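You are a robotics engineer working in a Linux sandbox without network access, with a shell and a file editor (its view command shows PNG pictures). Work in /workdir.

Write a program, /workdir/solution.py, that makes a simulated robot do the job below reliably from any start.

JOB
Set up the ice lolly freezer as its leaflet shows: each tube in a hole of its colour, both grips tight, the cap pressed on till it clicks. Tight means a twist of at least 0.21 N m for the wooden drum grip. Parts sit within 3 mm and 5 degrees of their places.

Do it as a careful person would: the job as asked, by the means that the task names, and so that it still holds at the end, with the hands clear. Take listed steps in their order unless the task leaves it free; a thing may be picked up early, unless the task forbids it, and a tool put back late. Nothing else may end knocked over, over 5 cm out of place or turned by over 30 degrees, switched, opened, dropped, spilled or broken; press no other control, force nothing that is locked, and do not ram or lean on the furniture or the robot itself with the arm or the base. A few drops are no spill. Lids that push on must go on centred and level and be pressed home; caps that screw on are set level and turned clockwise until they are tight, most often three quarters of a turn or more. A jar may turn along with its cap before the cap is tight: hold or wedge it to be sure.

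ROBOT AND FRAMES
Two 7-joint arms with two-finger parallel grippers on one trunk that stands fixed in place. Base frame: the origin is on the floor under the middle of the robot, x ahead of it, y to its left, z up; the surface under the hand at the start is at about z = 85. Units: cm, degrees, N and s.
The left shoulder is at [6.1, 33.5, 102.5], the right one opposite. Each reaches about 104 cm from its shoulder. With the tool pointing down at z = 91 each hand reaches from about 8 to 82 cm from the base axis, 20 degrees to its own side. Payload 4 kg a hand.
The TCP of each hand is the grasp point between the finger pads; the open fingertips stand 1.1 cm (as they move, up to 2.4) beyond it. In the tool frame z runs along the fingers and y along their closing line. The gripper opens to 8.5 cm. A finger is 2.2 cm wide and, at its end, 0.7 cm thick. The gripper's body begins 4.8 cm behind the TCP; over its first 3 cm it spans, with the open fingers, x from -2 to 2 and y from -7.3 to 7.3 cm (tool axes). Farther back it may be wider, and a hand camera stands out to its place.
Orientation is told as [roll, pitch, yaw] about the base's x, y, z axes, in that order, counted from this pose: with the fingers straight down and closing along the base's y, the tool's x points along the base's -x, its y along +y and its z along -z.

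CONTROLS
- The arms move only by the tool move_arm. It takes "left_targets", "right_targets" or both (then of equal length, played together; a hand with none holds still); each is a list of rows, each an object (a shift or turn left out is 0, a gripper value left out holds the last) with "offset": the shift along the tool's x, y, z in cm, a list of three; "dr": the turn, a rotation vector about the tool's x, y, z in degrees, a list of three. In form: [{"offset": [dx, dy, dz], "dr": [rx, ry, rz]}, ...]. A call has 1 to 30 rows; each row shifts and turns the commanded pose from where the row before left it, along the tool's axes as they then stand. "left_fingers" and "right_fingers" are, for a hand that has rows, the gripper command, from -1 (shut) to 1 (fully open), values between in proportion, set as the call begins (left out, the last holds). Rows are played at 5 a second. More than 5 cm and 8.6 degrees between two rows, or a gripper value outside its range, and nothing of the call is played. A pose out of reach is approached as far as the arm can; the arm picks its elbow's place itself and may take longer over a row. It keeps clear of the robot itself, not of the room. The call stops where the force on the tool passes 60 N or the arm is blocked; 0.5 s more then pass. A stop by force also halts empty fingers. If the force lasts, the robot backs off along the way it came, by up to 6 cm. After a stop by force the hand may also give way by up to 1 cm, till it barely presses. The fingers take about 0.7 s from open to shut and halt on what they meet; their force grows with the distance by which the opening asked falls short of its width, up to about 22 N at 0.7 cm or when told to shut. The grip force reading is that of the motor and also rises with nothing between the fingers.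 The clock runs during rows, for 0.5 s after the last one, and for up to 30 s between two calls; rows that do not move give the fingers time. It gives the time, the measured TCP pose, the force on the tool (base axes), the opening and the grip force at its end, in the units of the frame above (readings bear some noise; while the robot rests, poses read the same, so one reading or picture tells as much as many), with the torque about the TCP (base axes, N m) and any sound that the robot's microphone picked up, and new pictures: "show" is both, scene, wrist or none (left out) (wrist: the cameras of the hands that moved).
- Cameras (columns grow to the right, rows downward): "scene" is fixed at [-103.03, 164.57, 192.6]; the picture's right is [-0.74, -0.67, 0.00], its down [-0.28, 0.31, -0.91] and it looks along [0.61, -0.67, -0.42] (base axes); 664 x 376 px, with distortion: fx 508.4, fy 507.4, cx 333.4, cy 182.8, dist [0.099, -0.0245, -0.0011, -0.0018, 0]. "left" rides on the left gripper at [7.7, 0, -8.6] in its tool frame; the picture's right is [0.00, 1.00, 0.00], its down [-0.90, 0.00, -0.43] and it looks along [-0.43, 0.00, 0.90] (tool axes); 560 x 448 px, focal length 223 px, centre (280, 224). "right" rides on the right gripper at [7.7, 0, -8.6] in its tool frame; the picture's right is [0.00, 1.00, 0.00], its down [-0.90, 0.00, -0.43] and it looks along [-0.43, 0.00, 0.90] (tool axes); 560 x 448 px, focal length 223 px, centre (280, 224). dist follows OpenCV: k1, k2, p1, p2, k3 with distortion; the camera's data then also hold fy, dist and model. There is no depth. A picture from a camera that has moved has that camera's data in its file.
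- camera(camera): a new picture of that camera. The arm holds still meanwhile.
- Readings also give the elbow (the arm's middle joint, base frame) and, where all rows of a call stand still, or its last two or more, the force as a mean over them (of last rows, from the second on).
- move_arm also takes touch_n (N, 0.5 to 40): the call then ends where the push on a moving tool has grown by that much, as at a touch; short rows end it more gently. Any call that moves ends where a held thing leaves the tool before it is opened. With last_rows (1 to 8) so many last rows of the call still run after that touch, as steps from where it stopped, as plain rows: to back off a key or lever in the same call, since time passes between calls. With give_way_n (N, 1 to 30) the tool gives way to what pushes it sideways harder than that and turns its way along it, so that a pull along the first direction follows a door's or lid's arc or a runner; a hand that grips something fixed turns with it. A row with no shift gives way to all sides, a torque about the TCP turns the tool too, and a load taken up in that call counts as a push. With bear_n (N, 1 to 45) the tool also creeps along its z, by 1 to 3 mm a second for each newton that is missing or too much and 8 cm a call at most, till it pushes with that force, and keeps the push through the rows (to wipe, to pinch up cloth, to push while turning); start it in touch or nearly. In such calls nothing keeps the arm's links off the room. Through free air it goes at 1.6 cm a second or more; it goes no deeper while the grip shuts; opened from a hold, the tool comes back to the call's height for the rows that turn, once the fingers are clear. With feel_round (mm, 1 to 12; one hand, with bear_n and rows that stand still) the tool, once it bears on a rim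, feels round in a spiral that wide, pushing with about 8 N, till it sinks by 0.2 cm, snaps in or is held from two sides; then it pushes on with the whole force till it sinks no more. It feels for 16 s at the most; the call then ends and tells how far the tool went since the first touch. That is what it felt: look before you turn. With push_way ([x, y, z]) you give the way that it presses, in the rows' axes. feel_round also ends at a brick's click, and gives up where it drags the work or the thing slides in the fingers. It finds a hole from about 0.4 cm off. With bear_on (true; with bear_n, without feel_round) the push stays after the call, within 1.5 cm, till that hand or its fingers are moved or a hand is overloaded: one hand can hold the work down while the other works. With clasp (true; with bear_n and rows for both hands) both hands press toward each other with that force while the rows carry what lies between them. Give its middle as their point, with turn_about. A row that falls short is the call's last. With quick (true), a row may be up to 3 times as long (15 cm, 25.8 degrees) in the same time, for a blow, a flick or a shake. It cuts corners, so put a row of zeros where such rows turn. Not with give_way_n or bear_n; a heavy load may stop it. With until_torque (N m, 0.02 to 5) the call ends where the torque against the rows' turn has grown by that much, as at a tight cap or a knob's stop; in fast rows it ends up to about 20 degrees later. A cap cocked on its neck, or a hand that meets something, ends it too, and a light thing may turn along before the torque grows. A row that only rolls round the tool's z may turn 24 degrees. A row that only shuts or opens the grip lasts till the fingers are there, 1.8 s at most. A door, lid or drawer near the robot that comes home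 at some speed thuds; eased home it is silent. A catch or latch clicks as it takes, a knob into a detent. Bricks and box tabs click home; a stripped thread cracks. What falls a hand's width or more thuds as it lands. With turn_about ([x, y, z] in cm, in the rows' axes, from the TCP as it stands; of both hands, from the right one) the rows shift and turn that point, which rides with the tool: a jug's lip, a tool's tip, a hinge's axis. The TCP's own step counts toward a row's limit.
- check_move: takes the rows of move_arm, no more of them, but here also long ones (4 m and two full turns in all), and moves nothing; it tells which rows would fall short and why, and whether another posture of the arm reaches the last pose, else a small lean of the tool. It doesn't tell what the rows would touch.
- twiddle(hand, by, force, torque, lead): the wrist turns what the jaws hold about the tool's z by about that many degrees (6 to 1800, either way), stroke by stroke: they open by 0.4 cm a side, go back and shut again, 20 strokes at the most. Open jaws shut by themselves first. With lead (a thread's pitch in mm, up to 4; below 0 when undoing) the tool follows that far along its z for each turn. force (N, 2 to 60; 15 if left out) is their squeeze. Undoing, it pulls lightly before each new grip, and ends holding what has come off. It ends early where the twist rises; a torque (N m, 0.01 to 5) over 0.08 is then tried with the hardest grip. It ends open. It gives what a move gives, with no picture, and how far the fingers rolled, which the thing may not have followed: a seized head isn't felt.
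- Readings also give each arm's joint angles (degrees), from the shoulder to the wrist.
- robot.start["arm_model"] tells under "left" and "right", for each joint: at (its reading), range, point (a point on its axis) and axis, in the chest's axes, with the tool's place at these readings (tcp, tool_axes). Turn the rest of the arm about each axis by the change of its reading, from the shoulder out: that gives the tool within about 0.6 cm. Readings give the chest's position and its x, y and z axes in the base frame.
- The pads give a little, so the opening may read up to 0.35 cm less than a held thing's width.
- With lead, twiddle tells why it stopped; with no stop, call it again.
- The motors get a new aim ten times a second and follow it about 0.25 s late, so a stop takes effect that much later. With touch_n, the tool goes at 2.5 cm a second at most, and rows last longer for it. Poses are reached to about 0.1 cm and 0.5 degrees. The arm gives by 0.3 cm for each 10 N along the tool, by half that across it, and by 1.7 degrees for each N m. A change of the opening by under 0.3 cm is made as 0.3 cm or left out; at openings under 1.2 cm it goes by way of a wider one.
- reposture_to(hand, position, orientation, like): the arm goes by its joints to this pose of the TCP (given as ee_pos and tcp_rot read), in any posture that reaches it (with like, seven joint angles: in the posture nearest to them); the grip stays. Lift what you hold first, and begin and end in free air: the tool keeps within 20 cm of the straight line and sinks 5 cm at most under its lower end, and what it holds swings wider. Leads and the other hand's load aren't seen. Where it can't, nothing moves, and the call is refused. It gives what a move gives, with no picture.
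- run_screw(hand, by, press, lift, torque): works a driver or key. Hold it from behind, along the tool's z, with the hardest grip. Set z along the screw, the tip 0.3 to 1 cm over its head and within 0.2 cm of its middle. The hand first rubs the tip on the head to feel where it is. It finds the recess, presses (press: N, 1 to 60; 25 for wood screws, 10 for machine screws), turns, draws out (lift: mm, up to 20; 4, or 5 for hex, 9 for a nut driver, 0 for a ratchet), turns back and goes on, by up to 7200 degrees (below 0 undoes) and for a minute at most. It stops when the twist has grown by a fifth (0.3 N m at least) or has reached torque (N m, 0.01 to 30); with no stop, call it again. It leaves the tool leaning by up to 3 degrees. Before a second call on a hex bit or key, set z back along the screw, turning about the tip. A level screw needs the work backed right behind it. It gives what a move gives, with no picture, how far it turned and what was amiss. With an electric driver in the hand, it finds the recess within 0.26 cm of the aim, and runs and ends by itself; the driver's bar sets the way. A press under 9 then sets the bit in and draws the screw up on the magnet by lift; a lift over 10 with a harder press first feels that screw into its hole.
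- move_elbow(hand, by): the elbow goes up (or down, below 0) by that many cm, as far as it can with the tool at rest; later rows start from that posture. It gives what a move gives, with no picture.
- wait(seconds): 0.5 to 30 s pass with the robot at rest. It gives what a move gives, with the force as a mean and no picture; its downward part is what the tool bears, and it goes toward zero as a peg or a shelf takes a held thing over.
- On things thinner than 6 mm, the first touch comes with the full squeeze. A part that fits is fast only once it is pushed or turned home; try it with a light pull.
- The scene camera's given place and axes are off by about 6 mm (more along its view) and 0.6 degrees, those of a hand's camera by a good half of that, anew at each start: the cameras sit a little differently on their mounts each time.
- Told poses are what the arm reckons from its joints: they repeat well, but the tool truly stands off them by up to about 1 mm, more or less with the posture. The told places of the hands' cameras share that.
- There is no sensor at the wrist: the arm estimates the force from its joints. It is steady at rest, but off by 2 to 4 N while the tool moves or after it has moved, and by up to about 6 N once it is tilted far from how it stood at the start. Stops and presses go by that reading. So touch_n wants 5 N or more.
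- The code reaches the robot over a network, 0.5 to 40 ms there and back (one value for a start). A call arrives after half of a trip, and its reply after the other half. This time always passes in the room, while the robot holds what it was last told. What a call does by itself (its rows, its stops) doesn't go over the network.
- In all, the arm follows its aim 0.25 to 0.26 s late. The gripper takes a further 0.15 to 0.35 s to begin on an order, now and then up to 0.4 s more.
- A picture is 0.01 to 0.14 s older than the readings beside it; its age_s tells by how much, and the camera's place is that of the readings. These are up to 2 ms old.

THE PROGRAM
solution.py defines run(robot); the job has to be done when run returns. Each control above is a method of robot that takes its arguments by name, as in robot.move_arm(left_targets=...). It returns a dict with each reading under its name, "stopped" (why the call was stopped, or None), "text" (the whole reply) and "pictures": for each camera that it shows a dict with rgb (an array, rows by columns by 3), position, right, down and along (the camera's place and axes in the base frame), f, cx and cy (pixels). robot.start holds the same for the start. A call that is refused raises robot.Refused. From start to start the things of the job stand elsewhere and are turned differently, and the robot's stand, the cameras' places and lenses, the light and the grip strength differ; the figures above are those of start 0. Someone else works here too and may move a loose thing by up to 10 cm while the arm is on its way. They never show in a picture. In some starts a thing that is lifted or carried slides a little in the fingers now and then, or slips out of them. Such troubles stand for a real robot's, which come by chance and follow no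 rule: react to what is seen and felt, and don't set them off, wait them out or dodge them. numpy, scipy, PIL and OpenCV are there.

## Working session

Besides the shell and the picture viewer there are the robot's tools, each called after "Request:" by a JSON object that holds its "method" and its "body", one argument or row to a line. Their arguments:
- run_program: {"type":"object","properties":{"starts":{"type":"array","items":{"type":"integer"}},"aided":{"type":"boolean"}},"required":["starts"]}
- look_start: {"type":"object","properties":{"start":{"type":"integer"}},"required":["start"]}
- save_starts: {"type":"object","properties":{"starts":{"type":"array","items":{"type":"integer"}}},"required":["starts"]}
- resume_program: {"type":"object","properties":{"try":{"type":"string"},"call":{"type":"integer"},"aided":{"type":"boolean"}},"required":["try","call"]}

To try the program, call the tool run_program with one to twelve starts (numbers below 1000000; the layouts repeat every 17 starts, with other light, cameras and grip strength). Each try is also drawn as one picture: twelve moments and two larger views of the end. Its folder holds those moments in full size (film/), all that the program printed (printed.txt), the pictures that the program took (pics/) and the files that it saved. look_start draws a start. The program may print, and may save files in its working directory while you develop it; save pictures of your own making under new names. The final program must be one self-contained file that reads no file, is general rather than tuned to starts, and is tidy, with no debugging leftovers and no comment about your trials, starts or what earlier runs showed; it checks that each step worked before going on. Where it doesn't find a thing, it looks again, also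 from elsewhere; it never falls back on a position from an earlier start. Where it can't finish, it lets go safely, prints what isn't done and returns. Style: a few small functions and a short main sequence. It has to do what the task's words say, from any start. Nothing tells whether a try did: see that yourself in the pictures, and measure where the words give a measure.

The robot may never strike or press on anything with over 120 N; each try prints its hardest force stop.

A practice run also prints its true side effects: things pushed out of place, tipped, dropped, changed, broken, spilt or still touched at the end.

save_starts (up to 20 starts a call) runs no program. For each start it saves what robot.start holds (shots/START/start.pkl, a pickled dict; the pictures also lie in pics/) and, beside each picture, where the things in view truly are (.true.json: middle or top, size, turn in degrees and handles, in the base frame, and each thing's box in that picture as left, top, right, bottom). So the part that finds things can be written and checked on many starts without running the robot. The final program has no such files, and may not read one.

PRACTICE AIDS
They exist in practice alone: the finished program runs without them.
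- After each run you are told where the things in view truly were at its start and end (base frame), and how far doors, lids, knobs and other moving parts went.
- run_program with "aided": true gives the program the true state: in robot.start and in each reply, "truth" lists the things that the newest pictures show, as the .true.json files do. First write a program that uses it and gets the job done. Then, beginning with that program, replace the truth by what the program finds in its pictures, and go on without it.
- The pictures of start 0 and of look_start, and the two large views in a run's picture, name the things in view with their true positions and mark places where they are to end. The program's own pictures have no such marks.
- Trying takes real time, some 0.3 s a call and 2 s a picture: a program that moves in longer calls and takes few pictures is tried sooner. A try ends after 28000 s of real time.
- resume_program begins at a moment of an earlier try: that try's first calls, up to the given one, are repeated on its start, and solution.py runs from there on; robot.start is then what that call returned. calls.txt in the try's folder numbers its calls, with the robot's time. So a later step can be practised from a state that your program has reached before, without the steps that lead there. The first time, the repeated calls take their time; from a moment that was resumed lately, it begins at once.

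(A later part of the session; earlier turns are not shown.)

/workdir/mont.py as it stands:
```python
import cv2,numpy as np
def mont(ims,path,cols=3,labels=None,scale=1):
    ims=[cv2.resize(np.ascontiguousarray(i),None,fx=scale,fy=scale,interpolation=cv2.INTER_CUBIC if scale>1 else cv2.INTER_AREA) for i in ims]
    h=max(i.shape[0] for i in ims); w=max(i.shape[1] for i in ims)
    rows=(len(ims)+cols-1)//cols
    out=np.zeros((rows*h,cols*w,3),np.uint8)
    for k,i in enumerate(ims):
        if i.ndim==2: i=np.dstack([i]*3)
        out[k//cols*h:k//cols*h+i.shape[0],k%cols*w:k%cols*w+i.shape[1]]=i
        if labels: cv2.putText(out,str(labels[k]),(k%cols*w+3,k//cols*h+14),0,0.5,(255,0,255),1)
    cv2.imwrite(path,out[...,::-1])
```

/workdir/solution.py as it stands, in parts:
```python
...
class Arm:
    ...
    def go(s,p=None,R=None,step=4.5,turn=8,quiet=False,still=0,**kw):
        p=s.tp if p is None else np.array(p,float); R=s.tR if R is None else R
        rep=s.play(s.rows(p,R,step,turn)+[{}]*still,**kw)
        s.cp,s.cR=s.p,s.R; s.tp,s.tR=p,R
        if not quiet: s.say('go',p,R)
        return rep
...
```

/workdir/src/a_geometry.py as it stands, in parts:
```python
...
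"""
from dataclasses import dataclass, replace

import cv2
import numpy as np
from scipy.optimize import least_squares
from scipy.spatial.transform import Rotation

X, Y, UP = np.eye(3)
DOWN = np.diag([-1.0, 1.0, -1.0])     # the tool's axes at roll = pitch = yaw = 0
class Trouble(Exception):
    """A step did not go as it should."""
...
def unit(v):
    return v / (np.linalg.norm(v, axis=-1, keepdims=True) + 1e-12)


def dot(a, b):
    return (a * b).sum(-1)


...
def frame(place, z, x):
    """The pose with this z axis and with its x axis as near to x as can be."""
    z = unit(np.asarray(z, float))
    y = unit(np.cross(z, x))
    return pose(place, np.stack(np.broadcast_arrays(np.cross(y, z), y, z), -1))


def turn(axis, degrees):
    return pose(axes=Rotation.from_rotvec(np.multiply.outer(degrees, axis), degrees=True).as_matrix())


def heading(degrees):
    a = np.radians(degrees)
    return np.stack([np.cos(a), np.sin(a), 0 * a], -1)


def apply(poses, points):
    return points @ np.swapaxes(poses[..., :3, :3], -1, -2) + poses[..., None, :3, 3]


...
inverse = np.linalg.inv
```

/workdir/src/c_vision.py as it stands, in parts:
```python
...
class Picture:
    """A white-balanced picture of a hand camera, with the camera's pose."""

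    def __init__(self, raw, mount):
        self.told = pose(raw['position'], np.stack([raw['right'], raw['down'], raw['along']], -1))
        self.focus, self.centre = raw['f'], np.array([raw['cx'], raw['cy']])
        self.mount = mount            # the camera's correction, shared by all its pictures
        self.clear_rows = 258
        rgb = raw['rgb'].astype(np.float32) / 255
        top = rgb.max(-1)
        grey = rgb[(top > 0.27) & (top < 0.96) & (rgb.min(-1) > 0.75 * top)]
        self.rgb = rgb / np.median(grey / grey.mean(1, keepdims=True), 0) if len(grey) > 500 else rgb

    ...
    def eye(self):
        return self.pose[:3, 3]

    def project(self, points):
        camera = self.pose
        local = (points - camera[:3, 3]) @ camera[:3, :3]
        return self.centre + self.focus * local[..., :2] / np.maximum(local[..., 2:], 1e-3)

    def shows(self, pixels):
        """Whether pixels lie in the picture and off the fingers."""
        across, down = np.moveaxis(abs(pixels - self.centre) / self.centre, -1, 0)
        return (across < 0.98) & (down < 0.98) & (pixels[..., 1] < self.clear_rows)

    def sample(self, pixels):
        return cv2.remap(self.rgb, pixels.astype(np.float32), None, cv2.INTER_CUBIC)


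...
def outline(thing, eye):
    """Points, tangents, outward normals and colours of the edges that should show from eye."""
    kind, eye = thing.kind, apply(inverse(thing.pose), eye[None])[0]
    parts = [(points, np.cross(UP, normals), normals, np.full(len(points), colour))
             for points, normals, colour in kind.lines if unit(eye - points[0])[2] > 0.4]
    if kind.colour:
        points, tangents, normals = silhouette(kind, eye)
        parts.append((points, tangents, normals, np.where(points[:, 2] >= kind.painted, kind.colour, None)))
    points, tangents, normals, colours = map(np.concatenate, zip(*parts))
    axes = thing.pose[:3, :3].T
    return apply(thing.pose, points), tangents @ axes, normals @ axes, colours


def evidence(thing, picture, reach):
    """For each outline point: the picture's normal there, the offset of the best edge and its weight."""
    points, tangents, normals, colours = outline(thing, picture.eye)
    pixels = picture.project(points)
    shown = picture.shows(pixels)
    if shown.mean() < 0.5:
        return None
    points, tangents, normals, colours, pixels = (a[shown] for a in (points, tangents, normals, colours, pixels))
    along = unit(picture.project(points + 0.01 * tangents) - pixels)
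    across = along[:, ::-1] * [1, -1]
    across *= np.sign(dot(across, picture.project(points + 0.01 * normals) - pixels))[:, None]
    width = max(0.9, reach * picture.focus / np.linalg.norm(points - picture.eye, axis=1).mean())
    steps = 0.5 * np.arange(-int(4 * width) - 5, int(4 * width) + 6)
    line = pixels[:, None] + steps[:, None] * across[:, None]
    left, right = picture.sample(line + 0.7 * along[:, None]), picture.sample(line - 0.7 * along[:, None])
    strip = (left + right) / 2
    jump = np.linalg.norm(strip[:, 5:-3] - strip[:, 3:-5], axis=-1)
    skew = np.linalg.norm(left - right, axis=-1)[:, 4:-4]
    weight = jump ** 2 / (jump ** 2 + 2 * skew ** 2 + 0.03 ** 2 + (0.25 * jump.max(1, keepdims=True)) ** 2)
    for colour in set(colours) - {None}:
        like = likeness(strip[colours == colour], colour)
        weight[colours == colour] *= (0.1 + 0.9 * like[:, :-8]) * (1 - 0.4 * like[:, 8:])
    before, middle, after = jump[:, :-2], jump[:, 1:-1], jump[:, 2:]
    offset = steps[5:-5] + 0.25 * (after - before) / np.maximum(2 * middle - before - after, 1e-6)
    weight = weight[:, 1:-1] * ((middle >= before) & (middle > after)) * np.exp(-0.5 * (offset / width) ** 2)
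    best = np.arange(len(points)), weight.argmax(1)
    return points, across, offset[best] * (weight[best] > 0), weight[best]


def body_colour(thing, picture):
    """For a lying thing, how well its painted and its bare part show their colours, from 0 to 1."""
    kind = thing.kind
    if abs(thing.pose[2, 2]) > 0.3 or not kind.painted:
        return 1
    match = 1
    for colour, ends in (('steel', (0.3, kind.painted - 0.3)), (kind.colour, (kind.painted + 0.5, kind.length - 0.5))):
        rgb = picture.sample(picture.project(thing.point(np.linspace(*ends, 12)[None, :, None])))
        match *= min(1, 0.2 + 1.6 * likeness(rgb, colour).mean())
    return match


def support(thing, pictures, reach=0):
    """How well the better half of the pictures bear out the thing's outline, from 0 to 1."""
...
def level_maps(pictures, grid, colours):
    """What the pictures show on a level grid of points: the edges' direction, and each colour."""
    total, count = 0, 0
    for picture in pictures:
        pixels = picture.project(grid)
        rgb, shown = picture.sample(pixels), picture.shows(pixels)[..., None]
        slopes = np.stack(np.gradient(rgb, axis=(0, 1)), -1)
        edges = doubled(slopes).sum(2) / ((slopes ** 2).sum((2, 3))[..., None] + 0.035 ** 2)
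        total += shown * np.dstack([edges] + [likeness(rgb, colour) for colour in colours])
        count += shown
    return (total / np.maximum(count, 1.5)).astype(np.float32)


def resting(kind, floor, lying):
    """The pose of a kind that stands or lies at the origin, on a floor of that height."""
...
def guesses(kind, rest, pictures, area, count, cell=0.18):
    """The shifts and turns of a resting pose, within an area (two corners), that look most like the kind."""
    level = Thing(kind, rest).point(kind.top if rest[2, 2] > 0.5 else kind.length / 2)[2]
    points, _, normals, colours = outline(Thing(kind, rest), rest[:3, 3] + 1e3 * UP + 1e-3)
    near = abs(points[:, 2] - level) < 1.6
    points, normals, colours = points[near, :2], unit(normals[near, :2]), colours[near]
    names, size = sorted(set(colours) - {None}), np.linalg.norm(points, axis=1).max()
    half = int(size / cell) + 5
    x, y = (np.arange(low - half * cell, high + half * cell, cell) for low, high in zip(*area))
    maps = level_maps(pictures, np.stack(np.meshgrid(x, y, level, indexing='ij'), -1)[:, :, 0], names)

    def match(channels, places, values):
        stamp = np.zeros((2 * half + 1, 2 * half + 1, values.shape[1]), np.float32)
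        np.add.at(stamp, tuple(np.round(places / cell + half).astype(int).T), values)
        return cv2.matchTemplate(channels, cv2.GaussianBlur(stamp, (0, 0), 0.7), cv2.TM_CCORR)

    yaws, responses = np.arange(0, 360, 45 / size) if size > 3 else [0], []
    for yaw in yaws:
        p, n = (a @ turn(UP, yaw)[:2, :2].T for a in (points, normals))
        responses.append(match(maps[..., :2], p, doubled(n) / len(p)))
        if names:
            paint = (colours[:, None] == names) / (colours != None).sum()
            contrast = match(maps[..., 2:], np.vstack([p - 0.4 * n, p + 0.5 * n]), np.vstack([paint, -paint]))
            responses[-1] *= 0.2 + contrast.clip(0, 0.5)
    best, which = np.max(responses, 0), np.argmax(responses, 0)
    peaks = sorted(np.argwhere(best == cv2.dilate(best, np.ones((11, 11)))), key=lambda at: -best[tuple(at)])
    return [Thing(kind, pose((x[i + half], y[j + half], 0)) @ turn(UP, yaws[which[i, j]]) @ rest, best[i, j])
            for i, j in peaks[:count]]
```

View /workdir/v/a.png

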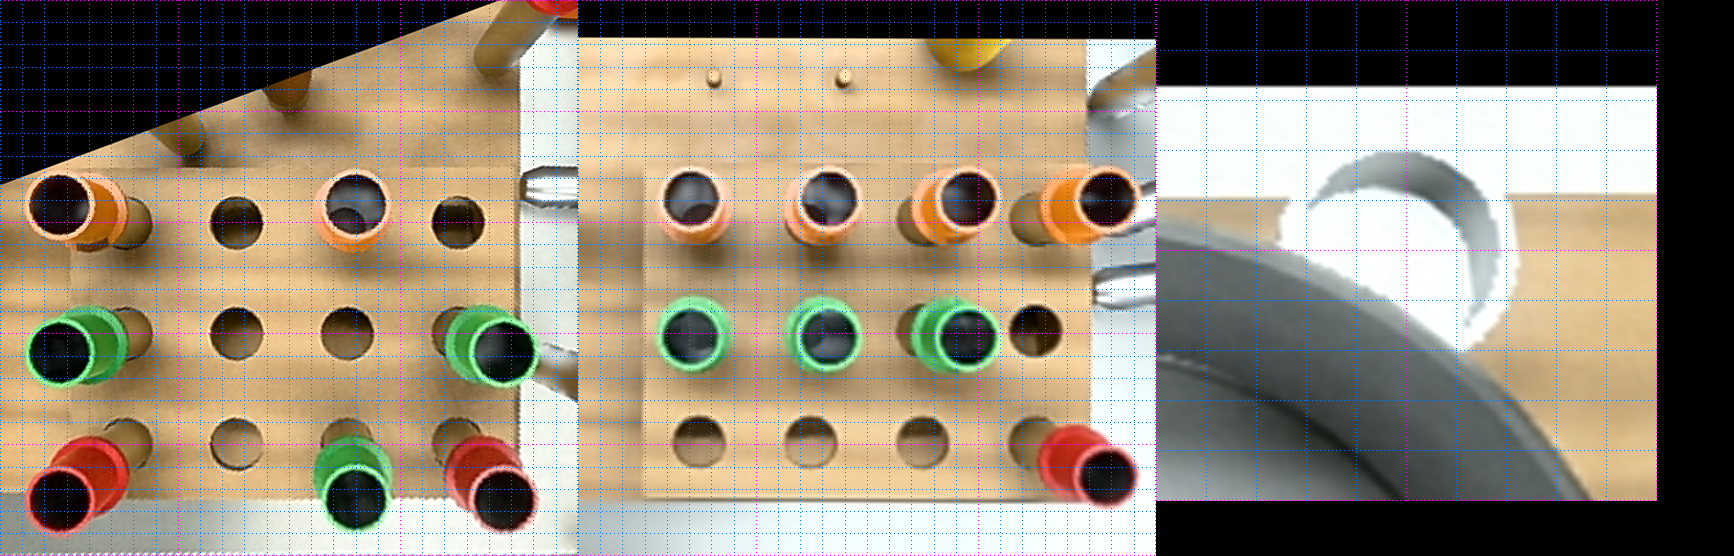

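```bash
cd /workdir; python - <<'E'
import pickle,numpy as np,cv2
from mont import mont
s=pickle.load(open('shots/3/start.pkl','rb'))
print([k for k in s]); print(s['arm_model']['left']); print(s['chest position'],s['chest axes'])
print({k:v for k,v in s['pictures']['left'].items() if k!='rgb'})
mont([pickle.load(open(f'shots/{n}/start.pkl','rb'))['pictures']['scene']['rgb'] for n in (0,2,5,9)],'v/a.png',2)
E
grep -h -i -A3 "twist\|snap" runs/01[01]_start0/printed.txt | cut -c1-420 | tail -22
```

```text
['stopped', 'text', 'time', 'left_ee_pos', 'left_tcp_rot', 'left_contact_force', 'left_torque', 'left_gripper_width', 'left_finger_force', 'left_joint angles', 'left_elbow', 'right_ee_pos', 'right_tcp_rot', 'right_contact_force', 'right_torque', 'right_gripper_width', 'right_finger_force', 'right_joint angles', 'right_elbow', 'chest position', 'chest axes', 'pictures', 'arm_model']
{'at': [-7.76, 6.03, -26.35, 87.36, 2.61, 87.23, 161.51], 'range': [[-175.0, 175.0], [-126.0, 126.0], [-175.0, 175.0], [2.0, 145.0], [-175.0, 175.0], [-117.0, 117.0], [-175.0, 175.0]], 'point': [[6.0, 33.0, -12.84], [5.93, 33.53, 0.0], [8.03, 34.46, 20.92], [10.02, 34.16, 41.87], [29.55, 26.92, 40.9], [39.58, 23.53, 40.39], [39.57, 23.49, 23.64]], 'axis': [[0.0, 0.0, -1.0], [-0.1351, 0.9908, 0.0], [0.1041, 0.0142, 0.9945], [0.3162, 0.9475, -0.0466], [0.9467, -0.3183, -0.0482], [0.3187, 0.9479, -0.0011], [-0.0003, -0.0011, -1.0]], 'slides': [False, False, False, False, False, False, False], 'tcp': [39.56, 23.48, 9.44], 'tool_axes': [[-1.0, 0.0016, 0.0003], [0.0016, 1.0, -0.0011], [-0.0003, -0.0011, -1.0]]}
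[-0.01, -0.01, 102.48] [[1.0, 0.0, 0.0], [0.0, 1.0, 0.0], [0.0, 0.0, 1.0]]
{'position': array([ 31.89,  23.52, 120.52]), 'right': array([ 0.0022,  1.    , -0.0025]), 'down': array([ 9.029e-01, -9.000e-04,  4.298e-01]), 'along': array([ 0.4298, -0.0032, -0.9029]), 'f': 222.9, 'cx': 280.0, 'cy': 224.0, 'age_s': 0.017}
275.7 right tw [ 35.55   4.97 106.8 ]  F [0.2, 0.0, -1.1] w 4.16 0.0 q [ 40  24 -18  73   6  83  -8] the twist at the wrist rose to the torque asked for 
    time: 275.7 | left_mean force: [1.8, -1.37, 1.87] | left_torque: [0.38, 0.2, -0.39] | right_mean force: [0.03, -0.15, -0.9] | right_torque: [0.16, -0.03, -0.14] | fingers rolled: 183.0 | strokes: 4 | stopped: the twist at the wrist rose to the torque asked for
--
    time: 388.7 | left_torque: [0.19, -0.31, -0.09] | right_torque: [-0.15, 0.37, 0.03] | left joints allow a turn about the tool's z of: [110.0, -240.0] | heard: snap
389.9 left go [ 35.63  18.06 105.1 ] err [0.01 0.   0.19] [-0.1  0.   0. ] F [-4.6, 1.1, 26.5] w 1.58 1.9 q [ 16   4 -11 101   1  74  63]  
    time: 389.9 | left_torque: [0.23, -0.29, -0.09] | right_torque: [-0.16, 0.37, 0.03] | left joints allow a turn about the tool's z of: [110.0, -240.0]
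391.0 left go [ 35.64  18.06 105.1 ] err [0.01 0.   0.2 ] [-0.1 -0.1  0. ] F [-5.2, 1.5, 30.7] w 1.58 2.7 q [ 16   4 -11 101   1  74  63]  
```

View /workdir/v/a.png

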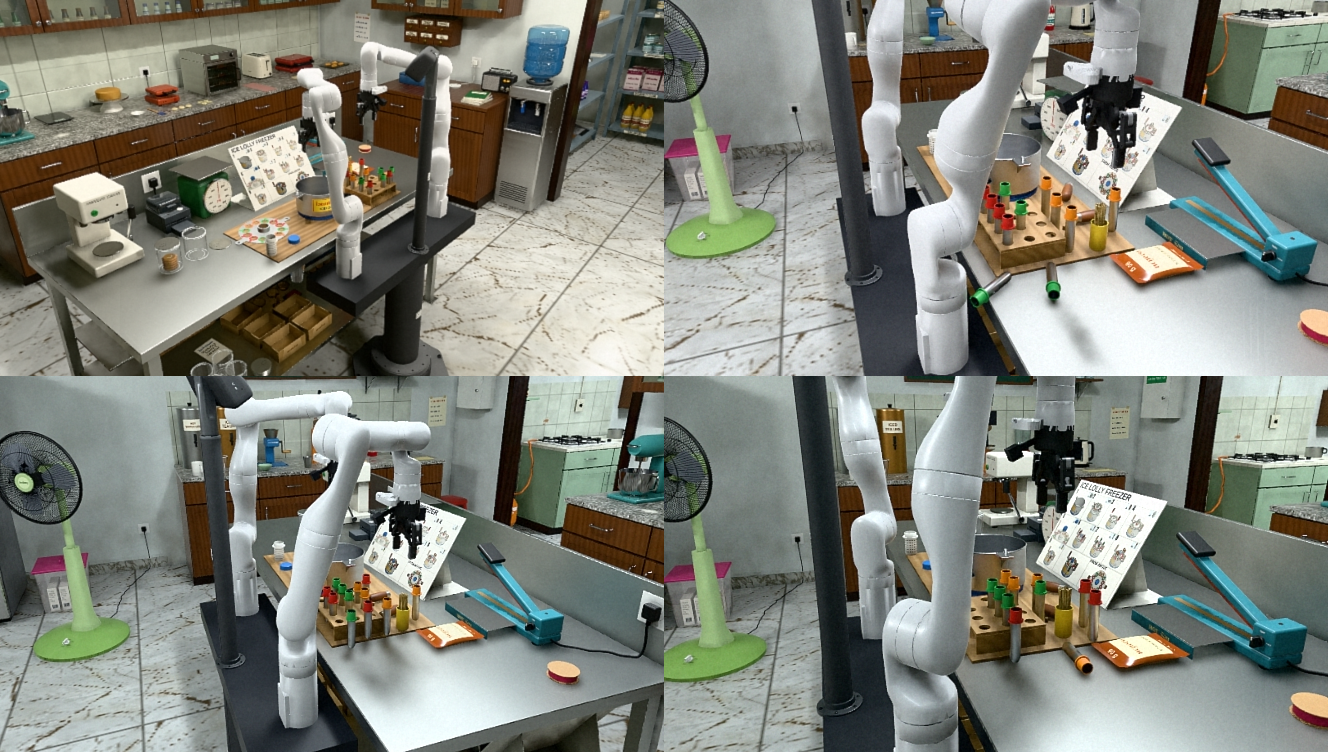

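```bash
cd /workdir; cat > src/b_parts.py <<'E'

# ------------------------------------------------------------------ the parts

@dataclass(frozen=True, eq=False)
class Kind:
    """A part's shape, with z along its axis."""
    name: str
    profile: tuple = ()       # (height, radius) corners of its turned body, from the foot up
    colour: str = None
    painted: float = 0        # the body is bare steel up to this height
    lines: tuple = ()         # edges seen from above: (points, outward normals, colour within)
    extras: tuple = ()        # further blocks that it fills, see blocks
    lift: float = 0           # the height of its origin as it stands
    tips: tuple = ()          # heights that the fingertips may reach down to, taking it by its head
    rests_on: tuple = ()      # the two corners that it lies on, if it can lie
    waists: tuple = ()        # heights at which it may be taken as it lies

    @property
    def length(self):
        return max((s for s, _ in self.profile), default=0)

    def radius(self, height):
        return np.interp(height, *zip(*self.profile))

    @property
    def blocks(self):
        """Upright boxes with round corners: x, y, bottom, top, half length, half width, added radius."""
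        pairs = zip(self.profile, self.profile[1:])
        return [(0, 0, s0, s1, 0, 0, max(r0, r1)) for (s0, r0), (s1, r1) in pairs if s1 > s0] + [*self.extras]


@dataclass(eq=False)
class Thing:
    kind: Kind
    pose: np.ndarray
    score: float = 0          # how well the pictures bore it out
    sunk: float = -np.inf     # it is hidden up to this height

    def point(self, height):
        return self.pose[:3, 3] + height * self.pose[:3, 2]

    @property
    def middle(self):
        return self.point(self.kind.length / 2)

    @property
    def lying(self):
        return abs(self.pose[2, 2]) < 0.5


def ring(centre, radius, colour=None, arc=(0, 360), count=36):
    """A level circle; with a radius below 0 the colour lies outside it."""
    normals = heading(np.linspace(*arc, count, endpoint=False))
    return np.asarray(centre) + radius * normals, normals, colour


def edges(start, end, normal):
    """A straight edge and its twin across the middle."""
    return [(side * np.linspace(start, end, 12), side * np.tile(normal, (12, 1)), None) for side in (1, -1)]


TABLE_TOP, BOARD_TOP = 85, 85.8
HOLE_ANGLES = 15 + 30 * np.arange(12)
HOLES = list(zip(7.3 * heading(HOLE_ANGLES), ['red', 'green', 'orange', 'orange', 'green', 'red'] * 2))
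STUD_TOPS = [np.array([x, 0, 1.4]) for x in (13, -13)]             # in the plate's axes
HOLDER_TOPS = [12.5 * heading(a) - 6.2 * UP for a in (-45, 135)]   # likewise; it is at one of them

TABLE = Kind('table', extras=((50, 0, 75, TABLE_TOP, 35, 150, 0),))
SHOULDER = Kind('shoulder', extras=((0, 0, -30, 35, 0, 0, 5.5),))
RACK = Kind('rack', lift=4.6,
            lines=(*(ring((x, y, 0), 1.2, count=12) for x in (-5, 0, 5) for y in (-7.5, -2.5, 2.5, 7.5)),
                   *edges((7.5, -9, 0), (7.5, 9, 0), X), *edges((-7, 10, 0), (7, 10, 0), Y)),
            extras=((0, 0, -4.6, 0, 7.5, 10, 0), (6, 28, -5.4, -4.6, 17, 40, 0),       # and its board
                    (12.5, 6.5, -4.6, -3, 0, 0, 0.35), (12.5, 0.5, -4.6, -3, 0, 0, 0.35)))   # and pegs
DRUM = Kind('drum', lift=12.4,
            lines=(ring((0, 0, 0), 10.1, count=72), *edges((10.8, 1.6, 0), (14.3, 1.6, 0), Y),
                   *edges((10.8, -1.6, 0), (14.3, -1.6, 0), -Y), *edges((14.6, -1.3, 0), (14.6, 1.3, 0), X)),
            extras=((0, 0, -12.4, 0, 0, 0, 10.2), (0, 0, -0.5, 0, 14.6, 1.6, 0),
                    *((x, 0, 0, 1.8, 0, 0, 0.4) for x, _, _ in STUD_TOPS),
                    *((x, y, -12.4, -5.9, 0, 0, 2.45) for x, y, _ in HOLDER_TOPS)))
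STUD = Kind('stud', lines=(ring((0, 0, 0), 0.32, 'white', count=24),))
HOLDER = Kind('holder', lines=(ring((0, 0, 0), 2.45, 'white'), ring((0, 0, 0), -2.05, 'white')))
PLATE = Kind('plate', ((0, 0), (0, 2.5), (2, 2.5), (2, 0)), lift=0.3, tips=(0.35,),
             lines=tuple(ring(hole, 1.74, colour, (angle + 40, angle + 340), 15)
                         for (hole, colour), angle in zip(HOLES, HOLE_ANGLES)),
             extras=((0, 0, -0.3, 0, 0, 0, 10.3), (0, 0, -0.3, 0, 13, 0, 1.5)))
GRIP = Kind('grip', ((0, 0), (0, 1.15), (1.25, 1.15), (2.5, 1.31), (4, 1.4), (6.9, 1.4), (7.4, 1.28),
                     (7.78, 1), (7.95, 0.6), (7.95, 0)), 'brown', 1.25,
            tips=(4.8, 5.5), rests_on=((4, 1.4), (6.9, 1.4)), waists=(2.6, 3.2))
BASKET = Kind('basket', ((0, 0), (0, 1.45), (0.6, 1.9), (6.1, 1.9), (6.1, 2.5), (6.4, 2.5), (6.4, 1.9),
                         (7.7, 1.9), (7.7, 0)), 'white', lines=(ring((0, 0, 7.7), -1.75, 'white'),),
              tips=(6.55,), rests_on=((0.6, 1.9), (6.1, 2.5)), waists=(3.2, 2.2))
CAP = Kind('cap', ((0, 0), (0, 2.35), (1.68, 2.35), (1.68, 0)), 'blue', tips=(0.45,))
CUP = Kind('cup', ((0, 0), (0, 1.9), (6.5, 1.9), (6.5, 0)), 'yellow', tips=(5.1,),
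           extras=((0, 0, 6.5, 11, 0, 0, 1.5),))
TUBES = [Kind(colour + ' tube', ((0, 0), (0, 0.65), (0.3, 0.9), (0.9, 1.1), (8.4, 1.1), (8.4, 1.5), (8.7, 1.5),
                                 (8.7, 1.2), (11, 1.2), (11, 0)), colour, 8.4, (ring((0, 0, 11), 1, 'dark'),),
              tips=(9,), rests_on=((0.9, 1.1), (8.4, 1.5)), waists=(5.5, 4, 2.5))
         for colour in ('red', 'green', 'orange')]

E
python - <<'E'
s=open('/workdir/src/c_vision.py').read()
s=s.replace("def __init__(self, raw, mount):","def __init__(self, raw, mount, opening=8.5):")
s=s.replace("        self.clear_rows = 258\n","        self.opening = opening\n")
i=s.index("    def shows"); j=s.index("    def sample")
s=s[:i]+'''    def shows(self, points):
        """Whether points lie in the picture and not behind the fingers."""
        u, v = np.moveaxis((self.project(points) - self.centre) / self.focus, -1, 0)
        depth = (points - self.eye) @ self.pose[:3, 2]
        between = (v < 0.7) & (abs(u) * np.minimum(depth, 13.7) < self.opening / 2 + 0.35)
        return (abs(u) < 1.23) & (v > -0.98) & ((v < 0.1) | between)

'''+s[j:]
s=s.replace("    shown = picture.shows(pixels)\n    if","    shown = picture.shows(points)\n    if")
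s=s.replace("""        pixels = picture.project(grid)
        rgb, shown = picture.sample(pixels), picture.shows(pixels)[..., None]
""","""        rgb, shown = picture.sample(picture.project(grid)), picture.shows(grid)[..., None]
""")
s=s.replace("""    points, tangents, normals, colours = map(np.concatenate, zip(*parts))
    axes""","""    points, tangents, normals, colours = map(np.concatenate, zip(*parts))
    points, tangents, normals, colours = (a[points[:, 2] >= thing.sunk] for a in (points, tangents, normals, colours))
    axes""")
s=s.replace("""    if kind.colour:
        points, tangents, normals = silhouette""","""    if kind.colour:
        points, tangents, normals = silhouette""")
s=s.replace("""    if abs(thing.pose[2, 2]) > 0.3 or not kind.painted:""","""    if not (thing.lying and kind.painted):""")
s=s.replace("""    level = Thing(kind, rest).point(kind.top if rest[2, 2] > 0.5 else kind.length / 2)[2]
    points, _, normals, colours = outline(Thing(kind, rest), rest[:3, 3] + 1e3 * UP + 1e-3)
""","""    model = Thing(kind, rest)
    points, _, normals, colours = outline(model, rest[:3, 3] + 1e3 * UP + 1e-3)
    level = model.middle[2] if model.lying else points[:, 2].max()
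""")
s=s.replace("""    parts = [(points, np.cross(UP, normals), normals, np.full(len(points), colour))
             for points, normals, colour in kind.lines if unit(eye - points[0])[2] > 0.4]
""","""    parts = [(points, np.cross(UP, normals), normals, np.full(len(points), colour))
             for points, normals, colour in kind.lines if not kind.colour or unit(eye - points[0])[2] > 0.4]
""")
s+='''

STANDING, LYING = (1, 1, 0.5, 0, 0, 0.1), (1, 1, 0.5, 0.03, 0.03, 0.2)       # spreads for fit
SURE = 0.33                                                                  # a score to act on


def find(kinds, pictures, area, count=6, floors=(TABLE_TOP, BOARD_TOP)):
    """The things of these kinds that stand or lie in an area, the surest first."""
    found = []
    for kind, floor, lying in product(kinds, floors, (False, True)):
        if lying and not kind.rests_on:
            continue
        for guess in guesses(kind, resting(kind, floor, lying), pictures, area, count):
            flipped = pose(guess.middle) @ turn(UP, 180) @ pose(-guess.middle) @ guess.pose
            for start in [guess] + lying * [replace(guess, pose=flipped)]:
                if support(start, pictures, 0.3) > 0.7 * SURE:
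                    thing = fit(start, pictures, LYING if lying else STANDING)
                    if thing.score > SURE and abs(thing.middle - start.middle)[2] < 0.7:
                        found.append(thing)
    kept = []
    for thing in sorted(found, key=lambda thing: -thing.score):
        if not any(overlap(thing, other) for other in kept):
            kept.append(thing)
    return kept


def overlap(one, other):
    """Whether the axes of two things run so near each other that only one of them can be real."""
    a, b = (thing.point(np.linspace(0, thing.kind.length, 12)[:, None]) for thing in (one, other))
    return np.linalg.norm(a[:, None] - b, axis=-1).min() < 1.3

'''
open('/workdir/src/c_vision.py','w').write(s)
s=open('/workdir/src/a_geometry.py').read()
s=s.replace("from dataclasses import dataclass, replace\n","from dataclasses import dataclass, replace\nfrom itertools import product\n").replace("from scipy.optimize import least_squares\n","")
open('/workdir/src/a_geometry.py','w').write(s)
E
cat > src/d_arm.py <<'E'

# ------------------------------------------------------------------ the arms

CAMERA = np.array([7.7, 0, -8.6])         # in the tool's axes
UPPER_ARM, FOREARM, WRIST = 42.1, 31.4, 31


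def finger_tips(opening):
    """How far the fingertips stand beyond the TCP."""
    return np.interp(opening, (3, 5, 7, 8.5), (2.4, 2.15, 1.7, 1.1))


def hand_balls(opening):
    """Balls (x, y, z, radius) that fill the gripper, its camera and the wrist, in the tool's axes."""
    tips, half = finger_tips(opening), opening / 2
    side = [(x, half + 0.35, tips - 0.35, 0.36) for x in (-0.75, 0, 0.75)]
    side += [(x, half + 0.6, tips - back, 0.62) for x in (-0.5, 0.5) for back in (1.2, 2.1, 3)]
    side += [(x, y, z, r) for x in (-0.45, 0.45) for y, z, r in (
        (half + 1.8, tips - 4.8, 1.2), (0.6 * half + 3.1, -4.8, 1.5), (0.3 * half + 4.5, -7.5, 1.55))]
    side += [(0, 1.8, -7, 2.1), (8.2, 1, -10.3, 1.8)]
    middle = [(5, 0, -12.5, 2), (0, 0, -12, 3.9), (0, 0, -20, 6), (0, 0, -29, 5.5)]
    return np.vstack([side, np.multiply(side, (1, -1, 1, 1)), middle])


def skin(thing):
    """Balls of no size all over a thing."""
    out = heading(np.arange(0, 360, 30))
    points = [(x, y, z) + np.sign(out.round(3)) * (long, wide, 0) + radius * out
              for x, y, low, high, long, wide, radius in thing.kind.blocks for z in np.r_[low:high:2.5, high]]
    return np.pad(apply(thing.pose, np.vstack(points)), ((0, 0), (0, 1)))


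def gaps(tools, balls, things):
    """For each block of the things and each tool pose, the gap to the balls that ride with the tool."""
    result = []
    for thing in things:
        x, y, z = np.moveaxis(apply(inverse(thing.pose) @ tools, balls[:, :3]), -1, 0)
        for x0, y0, low, high, long, wide, radius in thing.kind.blocks:
            aside = np.hypot((abs(x - x0) - long).clip(0), (abs(y - y0) - wide).clip(0)) - radius
            above = np.maximum(low - z, z - high)
            result.append((np.hypot(aside.clip(0), above.clip(0)) - balls[:, 3]).min(-1))
    return np.array(result)


def crowding(tools, balls, things):
    """A cost that grows as the hand comes near things, without end where it would touch one."""
    gap = gaps(tools, balls, things)
    return np.where(gap > 0.08, np.exp(-gap.clip(0) / 0.45), np.inf).sum(0)


def angle_about(axis, a, b):
    return np.degrees(np.arctan2(dot(np.cross(a, b), axis), dot(a, b)))


class Arm:
    """One arm: where it is, what it holds, and its moves."""

    def __init__(self, robot, side, things):
        self.robot, self.side, self.things = robot, side, things
        self.sign = 1 if side == 'left' else -1
        self.shoulder = np.array([6.1, 33.5 * self.sign, 102.5])
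        self.home = frame((35, 56 * self.sign, 120), -UP, X)
        self.mount = np.eye(4)
        self.held = None          # a Thing whose pose is in the tool's axes
        self.other = None
        self.read(robot.start)
        self.aim, self.opening = self.pose, self.width

    def read(self, reply):
        self.reply = reply
        axes = Rotation.from_euler('xyz', reply[self.side + '_tcp_rot'], degrees=True).as_matrix() @ DOWN
        self.pose = pose(reply[self.side + '_ee_pos'], axes)
        self.joints = np.array(reply[self.side + '_joint angles'])
        self.width = reply[self.side + '_gripper_width']

    def call(self, control, **arguments):
        """Run a control; tell why it stopped early, if it did."""
        try:
            self.read(getattr(self.robot, control)(**arguments))
        except self.robot.Refused as refusal:
            raise Trouble(f'{control} was refused: {refusal}') from None
        if self.reply['stopped']:
            self.aim = self.pose
        if self.held and self.width < self.opening - 0.8:
            name, self.held, self.opening = self.held.kind.name, None, self.width
            raise Trouble(f'the {name} has left the fingers')
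        return self.reply['stopped']

    def rows(self, rows, **options):
        return self.call('move_arm', **{self.side + '_targets': rows}, **options)

    def fingers(self, opening):
        self.rows([{}], **{self.side + '_fingers': float(np.clip(opening / 4.25 - 1, -1, 1))})
        self.opening = self.width

    def picture(self):
        self.rows([{}])
        return Picture(self.robot.camera(camera=self.side)['pictures'][self.side], self.mount, self.width)

    def posture(self, tools):
        """The joint angles that reach tool poses with the elbow up."""
        z = tools[..., :3, 2]
        span = tools[..., :3, 3] - WRIST * z - self.shoulder
        distance, hinge = np.linalg.norm(span, axis=-1, keepdims=True), unit(np.cross(UP, span))
        cosine = ((UPPER_ARM ** 2 + distance ** 2 - FOREARM ** 2) / (2 * UPPER_ARM * distance)).clip(-1, 1)
        upper = cosine * unit(span) + np.sqrt(1 - cosine ** 2) * np.cross(unit(span), hinge)
        fore = unit(span - UPPER_ARM * upper)
        bend = unit(np.cross(fore, z))
        return np.stack([-self.sign * angle_about(UP, Y, hinge), angle_about(hinge, UP, upper), 0 * cosine[..., 0],
                         angle_about(hinge, upper, fore), self.sign * angle_about(fore, hinge, bend),
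                         angle_about(bend, fore, z), self.sign * angle_about(z, -bend, tools[..., :3, 1])], -1)

    def strain(self, tools):
        """A cost that grows near the joints' limits, without end beyond them."""
        joints = self.posture(tools)
        room = np.minimum(joints - (-120, -100, -1, 24, -150, 12, -168), (120, 100, 1, 140, 150, 113, 168) - joints)
        room = np.delete(room, 2, -1)
        return np.where(room > 0, 0.3 * np.exp(-room.clip(0) / 8), np.inf).sum(-1)

    def tool_at(self, joints):
        start = self.robot.start
        model = start['arm_model'][self.side]
        result = pose(start['chest position'], np.transpose(start['chest axes']))
        for point, axis, angle in zip(np.array(model['point']), model['axis'], (joints - model['at']).T):
            result = result @ pose(point) @ turn(unit(np.array(axis)), angle) @ pose(-point)
        return result @ pose(model['tcp'], np.transpose(model['tool_axes']))

    def obstacles(self, but=None):
        """All that the hand has to keep clear of, the other arm's hand and shoulder included."""
        other = self.other
        hand = Kind('hand', extras=[(x, y, z - r, z + r, 0, 0, r) for x, y, z, r in hand_balls(other.opening)])
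        things = [thing for thing in self.things if thing is not but]
        return things + [Thing(hand, other.pose), Thing(SHOULDER, pose(other.shoulder))]

    def route(self, goal):
        """Joint angles to go by, so that hand and load keep clear on the way to the goal."""
        balls = np.vstack([hand_balls(self.opening)] + ([skin(self.held)] if self.held else []))
        ends, obstacles = np.array([self.pose, goal]), self.obstacles()
        needed = min(2, gaps(ends, balls, obstacles).min() - 0.3)
        inward = unit((self.shoulder - ends[:, :3, 3]) * (1, 1, 0))
        for rise, pull in ((0, 0), (4, 0), (8, 0), (4, 7), (8, 7), (14, 7), (8, 14), (14, 14), (20, 14), (14, 22)):
            first, last = pose(rise * UP + pull * inward) @ ends
            for stops in ([last, goal], [first, goal], [first, last, goal]) if rise else ([goal],):
                if np.isfinite(self.strain(np.array(stops))).all():
                    chain = np.vstack([self.joints, self.posture(np.array(stops))])
                    path = self.tool_at(np.linspace(chain[:-1], chain[1:], 40).reshape(-1, 7))
                    if gaps(path, balls, obstacles).min() > needed and path[:, 2, 3].min() > ends[:, 2, 3].min() - 3:
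                        return chain
        raise Trouble('there is no clear way for the hand')

    def fly(self, goal):
        """Go by the joints through free air to a tool pose."""
        chain = self.route(goal)
        hops = [np.linspace(a, b, int(abs(b - a)[:6].max() / 60) + 2)[1:] for a, b in zip(chain, chain[1:])]
        hops = np.vstack(hops)
        for joints, tool in zip(hops, [*self.tool_at(hops)[:-1], goal]):
            orientation = Rotation.from_matrix(tool[:3, :3] @ DOWN).as_euler('xyz', degrees=True)
            stopped = self.call('reposture_to', hand=self.side, position=tool[:3, 3].tolist(),
                                orientation=orientation.tolist(), like=joints.tolist())
            if stopped:
                raise Trouble(f'the arm was stopped: {stopped}')
            self.aim = tool

    def slide(self, goal, step=2.0, touch=None):
        """Go straight to a tool pose, step cm a row; tell whether a touch ended it."""
        change = inverse(self.aim) @ goal
        spin = Rotation.from_matrix(change[:3, :3]).as_rotvec(degrees=True)
        count = int(max(np.linalg.norm(change[:3, 3]) / step, np.linalg.norm(spin) / 4)) + 1
        rows = [{'offset': (change[:3, 3] @ turn(spin, i / count)[:3, :3] / count).tolist(),
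                 'dr': (spin / count).tolist()} for i in range(count)]
        for first in range(0, count, 30):
            if stopped := self.rows(rows[first:first + 30], **({'touch_n': touch} if touch else {})):
                if touch:
                    return True
                raise Trouble(f'the arm was stopped: {stopped}')
        self.aim = goal
        if np.linalg.norm((self.pose - goal)[:3, 3]) > (1.5 if touch else 0.6):
            self.aim = self.pose
            raise Trouble('the hand fell short')
        return False

    def shift(self, offset, step=2.0, touch=None):
        return self.slide(pose(offset) @ self.aim, step, touch)

    def park(self):
        if np.linalg.norm((self.pose - self.home)[:3, 3]) > 1:
            self.fly(self.home)

    def look(self, target, distance, lean=(0, 0, 0), facing=0):
        """A picture of a point from above, with the camera on the hand's side given by facing if it can be."""
        self.other.park()
        tilts, turns = np.mgrid[0:55:5, -180:180:15].reshape(2, -1)
        z = unit(np.tan(np.radians(tilts))[:, None] * unit((target - self.shoulder) * (1, 1, 0)) + lean - UP)
        tools = frame(target - distance * z, z, heading(facing + turns)) @ pose(-CAMERA)
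        cost = 0.03 * tilts + 0.01 * abs(turns) + self.strain(tools)
        cost += crowding(tools, hand_balls(self.opening) + (0, 0, 0, 1.5), self.obstacles())
        if np.isinf(cost.min()):
            raise Trouble('a place cannot be looked at')
        self.fly(tools[cost.argmin()])
        return self.picture()

E
cat > src/e_handling.py <<'E'

# ------------------------------------------------------------------ taking and placing

SLACK = 1.1               # the fingers open this much wider than what they take or let go of
HOVER = 12.5              # the hand comes down on a loose thing, and lifts it, by this much
HANDOVER = np.array([38, 0, 118])


@dataclass
class Seat:
    """Where a kind belongs: its pose in the axes of a base, and how far it is sunk into that."""
    kind: Kind
    base: Thing
    place: np.ndarray
    depth: float

    @property
    def pose(self):
        return self.base.pose @ self.place


@dataclass
class Grasp:
    hold: np.ndarray          # the thing's pose in the tool's axes
    width: float
    cost: float = 0


def grasps(kind, lying):
    """The ways to take a kind: by its waist if it lies, else by its head, the hand leaning more or less."""
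    def grasp(height, lean, depth, cost, spin=0):
        width = 2 * kind.radius(height)
        hold = pose((0, 0, finger_tips(width) - depth)) @ turn(Y, 180 - lean) @ pose(-height * UP)
        return Grasp(hold @ turn(UP, spin), width, cost)

    if kind is PLATE:
        return [grasp(kind.tips[0] + 0.5, 0, 0.5, 0, spin) for spin in range(0, 180, 15)]
    if not lying:
        return [grasp(tips + 0.5 + 0.017 * abs(lean), lean, 0.5, 0.03 * abs(lean) + 0.3 * rank)
                for rank, tips in enumerate(kind.tips) for lean in (0, 10, -10, 20, -20, 30, -30)]
    axis = Thing(kind, resting(kind, 0, True))
    return [grasp(height, lean, min(axis.point(height)[2], 1.8) - 0.3 - 0.018 * abs(abs(lean) - 90),
                  0.02 * abs(abs(lean) - 90) + 0.15 * rank)
            for rank, height in enumerate(kind.waists) for lean in (90, -90, 105, -105, -75, 120, -120)]


def best_turn(arm, thing, grasp, way):
    """The cost of the best tool pose round a thing, coming along the given way, and that pose's turn."""
    spins = np.arange(0, 360, 180 if thing.kind is PLATE or thing.lying else 15)
    tools = thing.pose @ turn(UP, spins) @ inverse(grasp.hold)
    path = pose(np.outer((0, 0.2, 0.5, 1), way))[:, None] @ tools
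    cost = arm.strain(path).max(0) + 0.01 * (tools[:, :3, 0] @ X + 1)
    if np.isfinite(cost).any():
        cost += crowding(path, hand_balls(grasp.width + SLACK), arm.obstacles(but=thing)).max(0)
    return cost.min(), turn(UP, spins[cost.argmin()])


def seat_turn(arm, seat, grasp):
    return best_turn(arm, Thing(seat.kind, seat.pose), grasp, (seat.depth + 3) * UP)


def plan(arms, things, seat, way):
    """The best arm, thing, grasp and turn; what is taken by its head has to reach the seat that way too."""
    options = []
    for arm, lying in product(arms, {thing.lying for thing in things}):
        for grasp in grasps(seat.kind, lying):
            onward = grasp.cost + (0 if lying else seat_turn(arm, seat, grasp)[0])
            for thing in things:
                if thing.lying == lying and onward < min((option[0] for option in options), default=np.inf):
                    cost, spin = best_turn(arm, thing, grasp, way)
                    options.append((onward + cost + 2 * (lying and arm.side == 'left'), arm, thing, grasp, spin))
    cost, *choice = min(options, key=lambda option: option[0], default=[np.inf])
    if np.isinf(cost):
        raise Trouble(f'no {seat.kind.name} is in sight and in reach')
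    return choice


def take(arm, thing, grasp, spin, way, spread):
    """Come along the way to the thing, finding it anew at two stops, and shut the fingers on it."""
    def tool(share):
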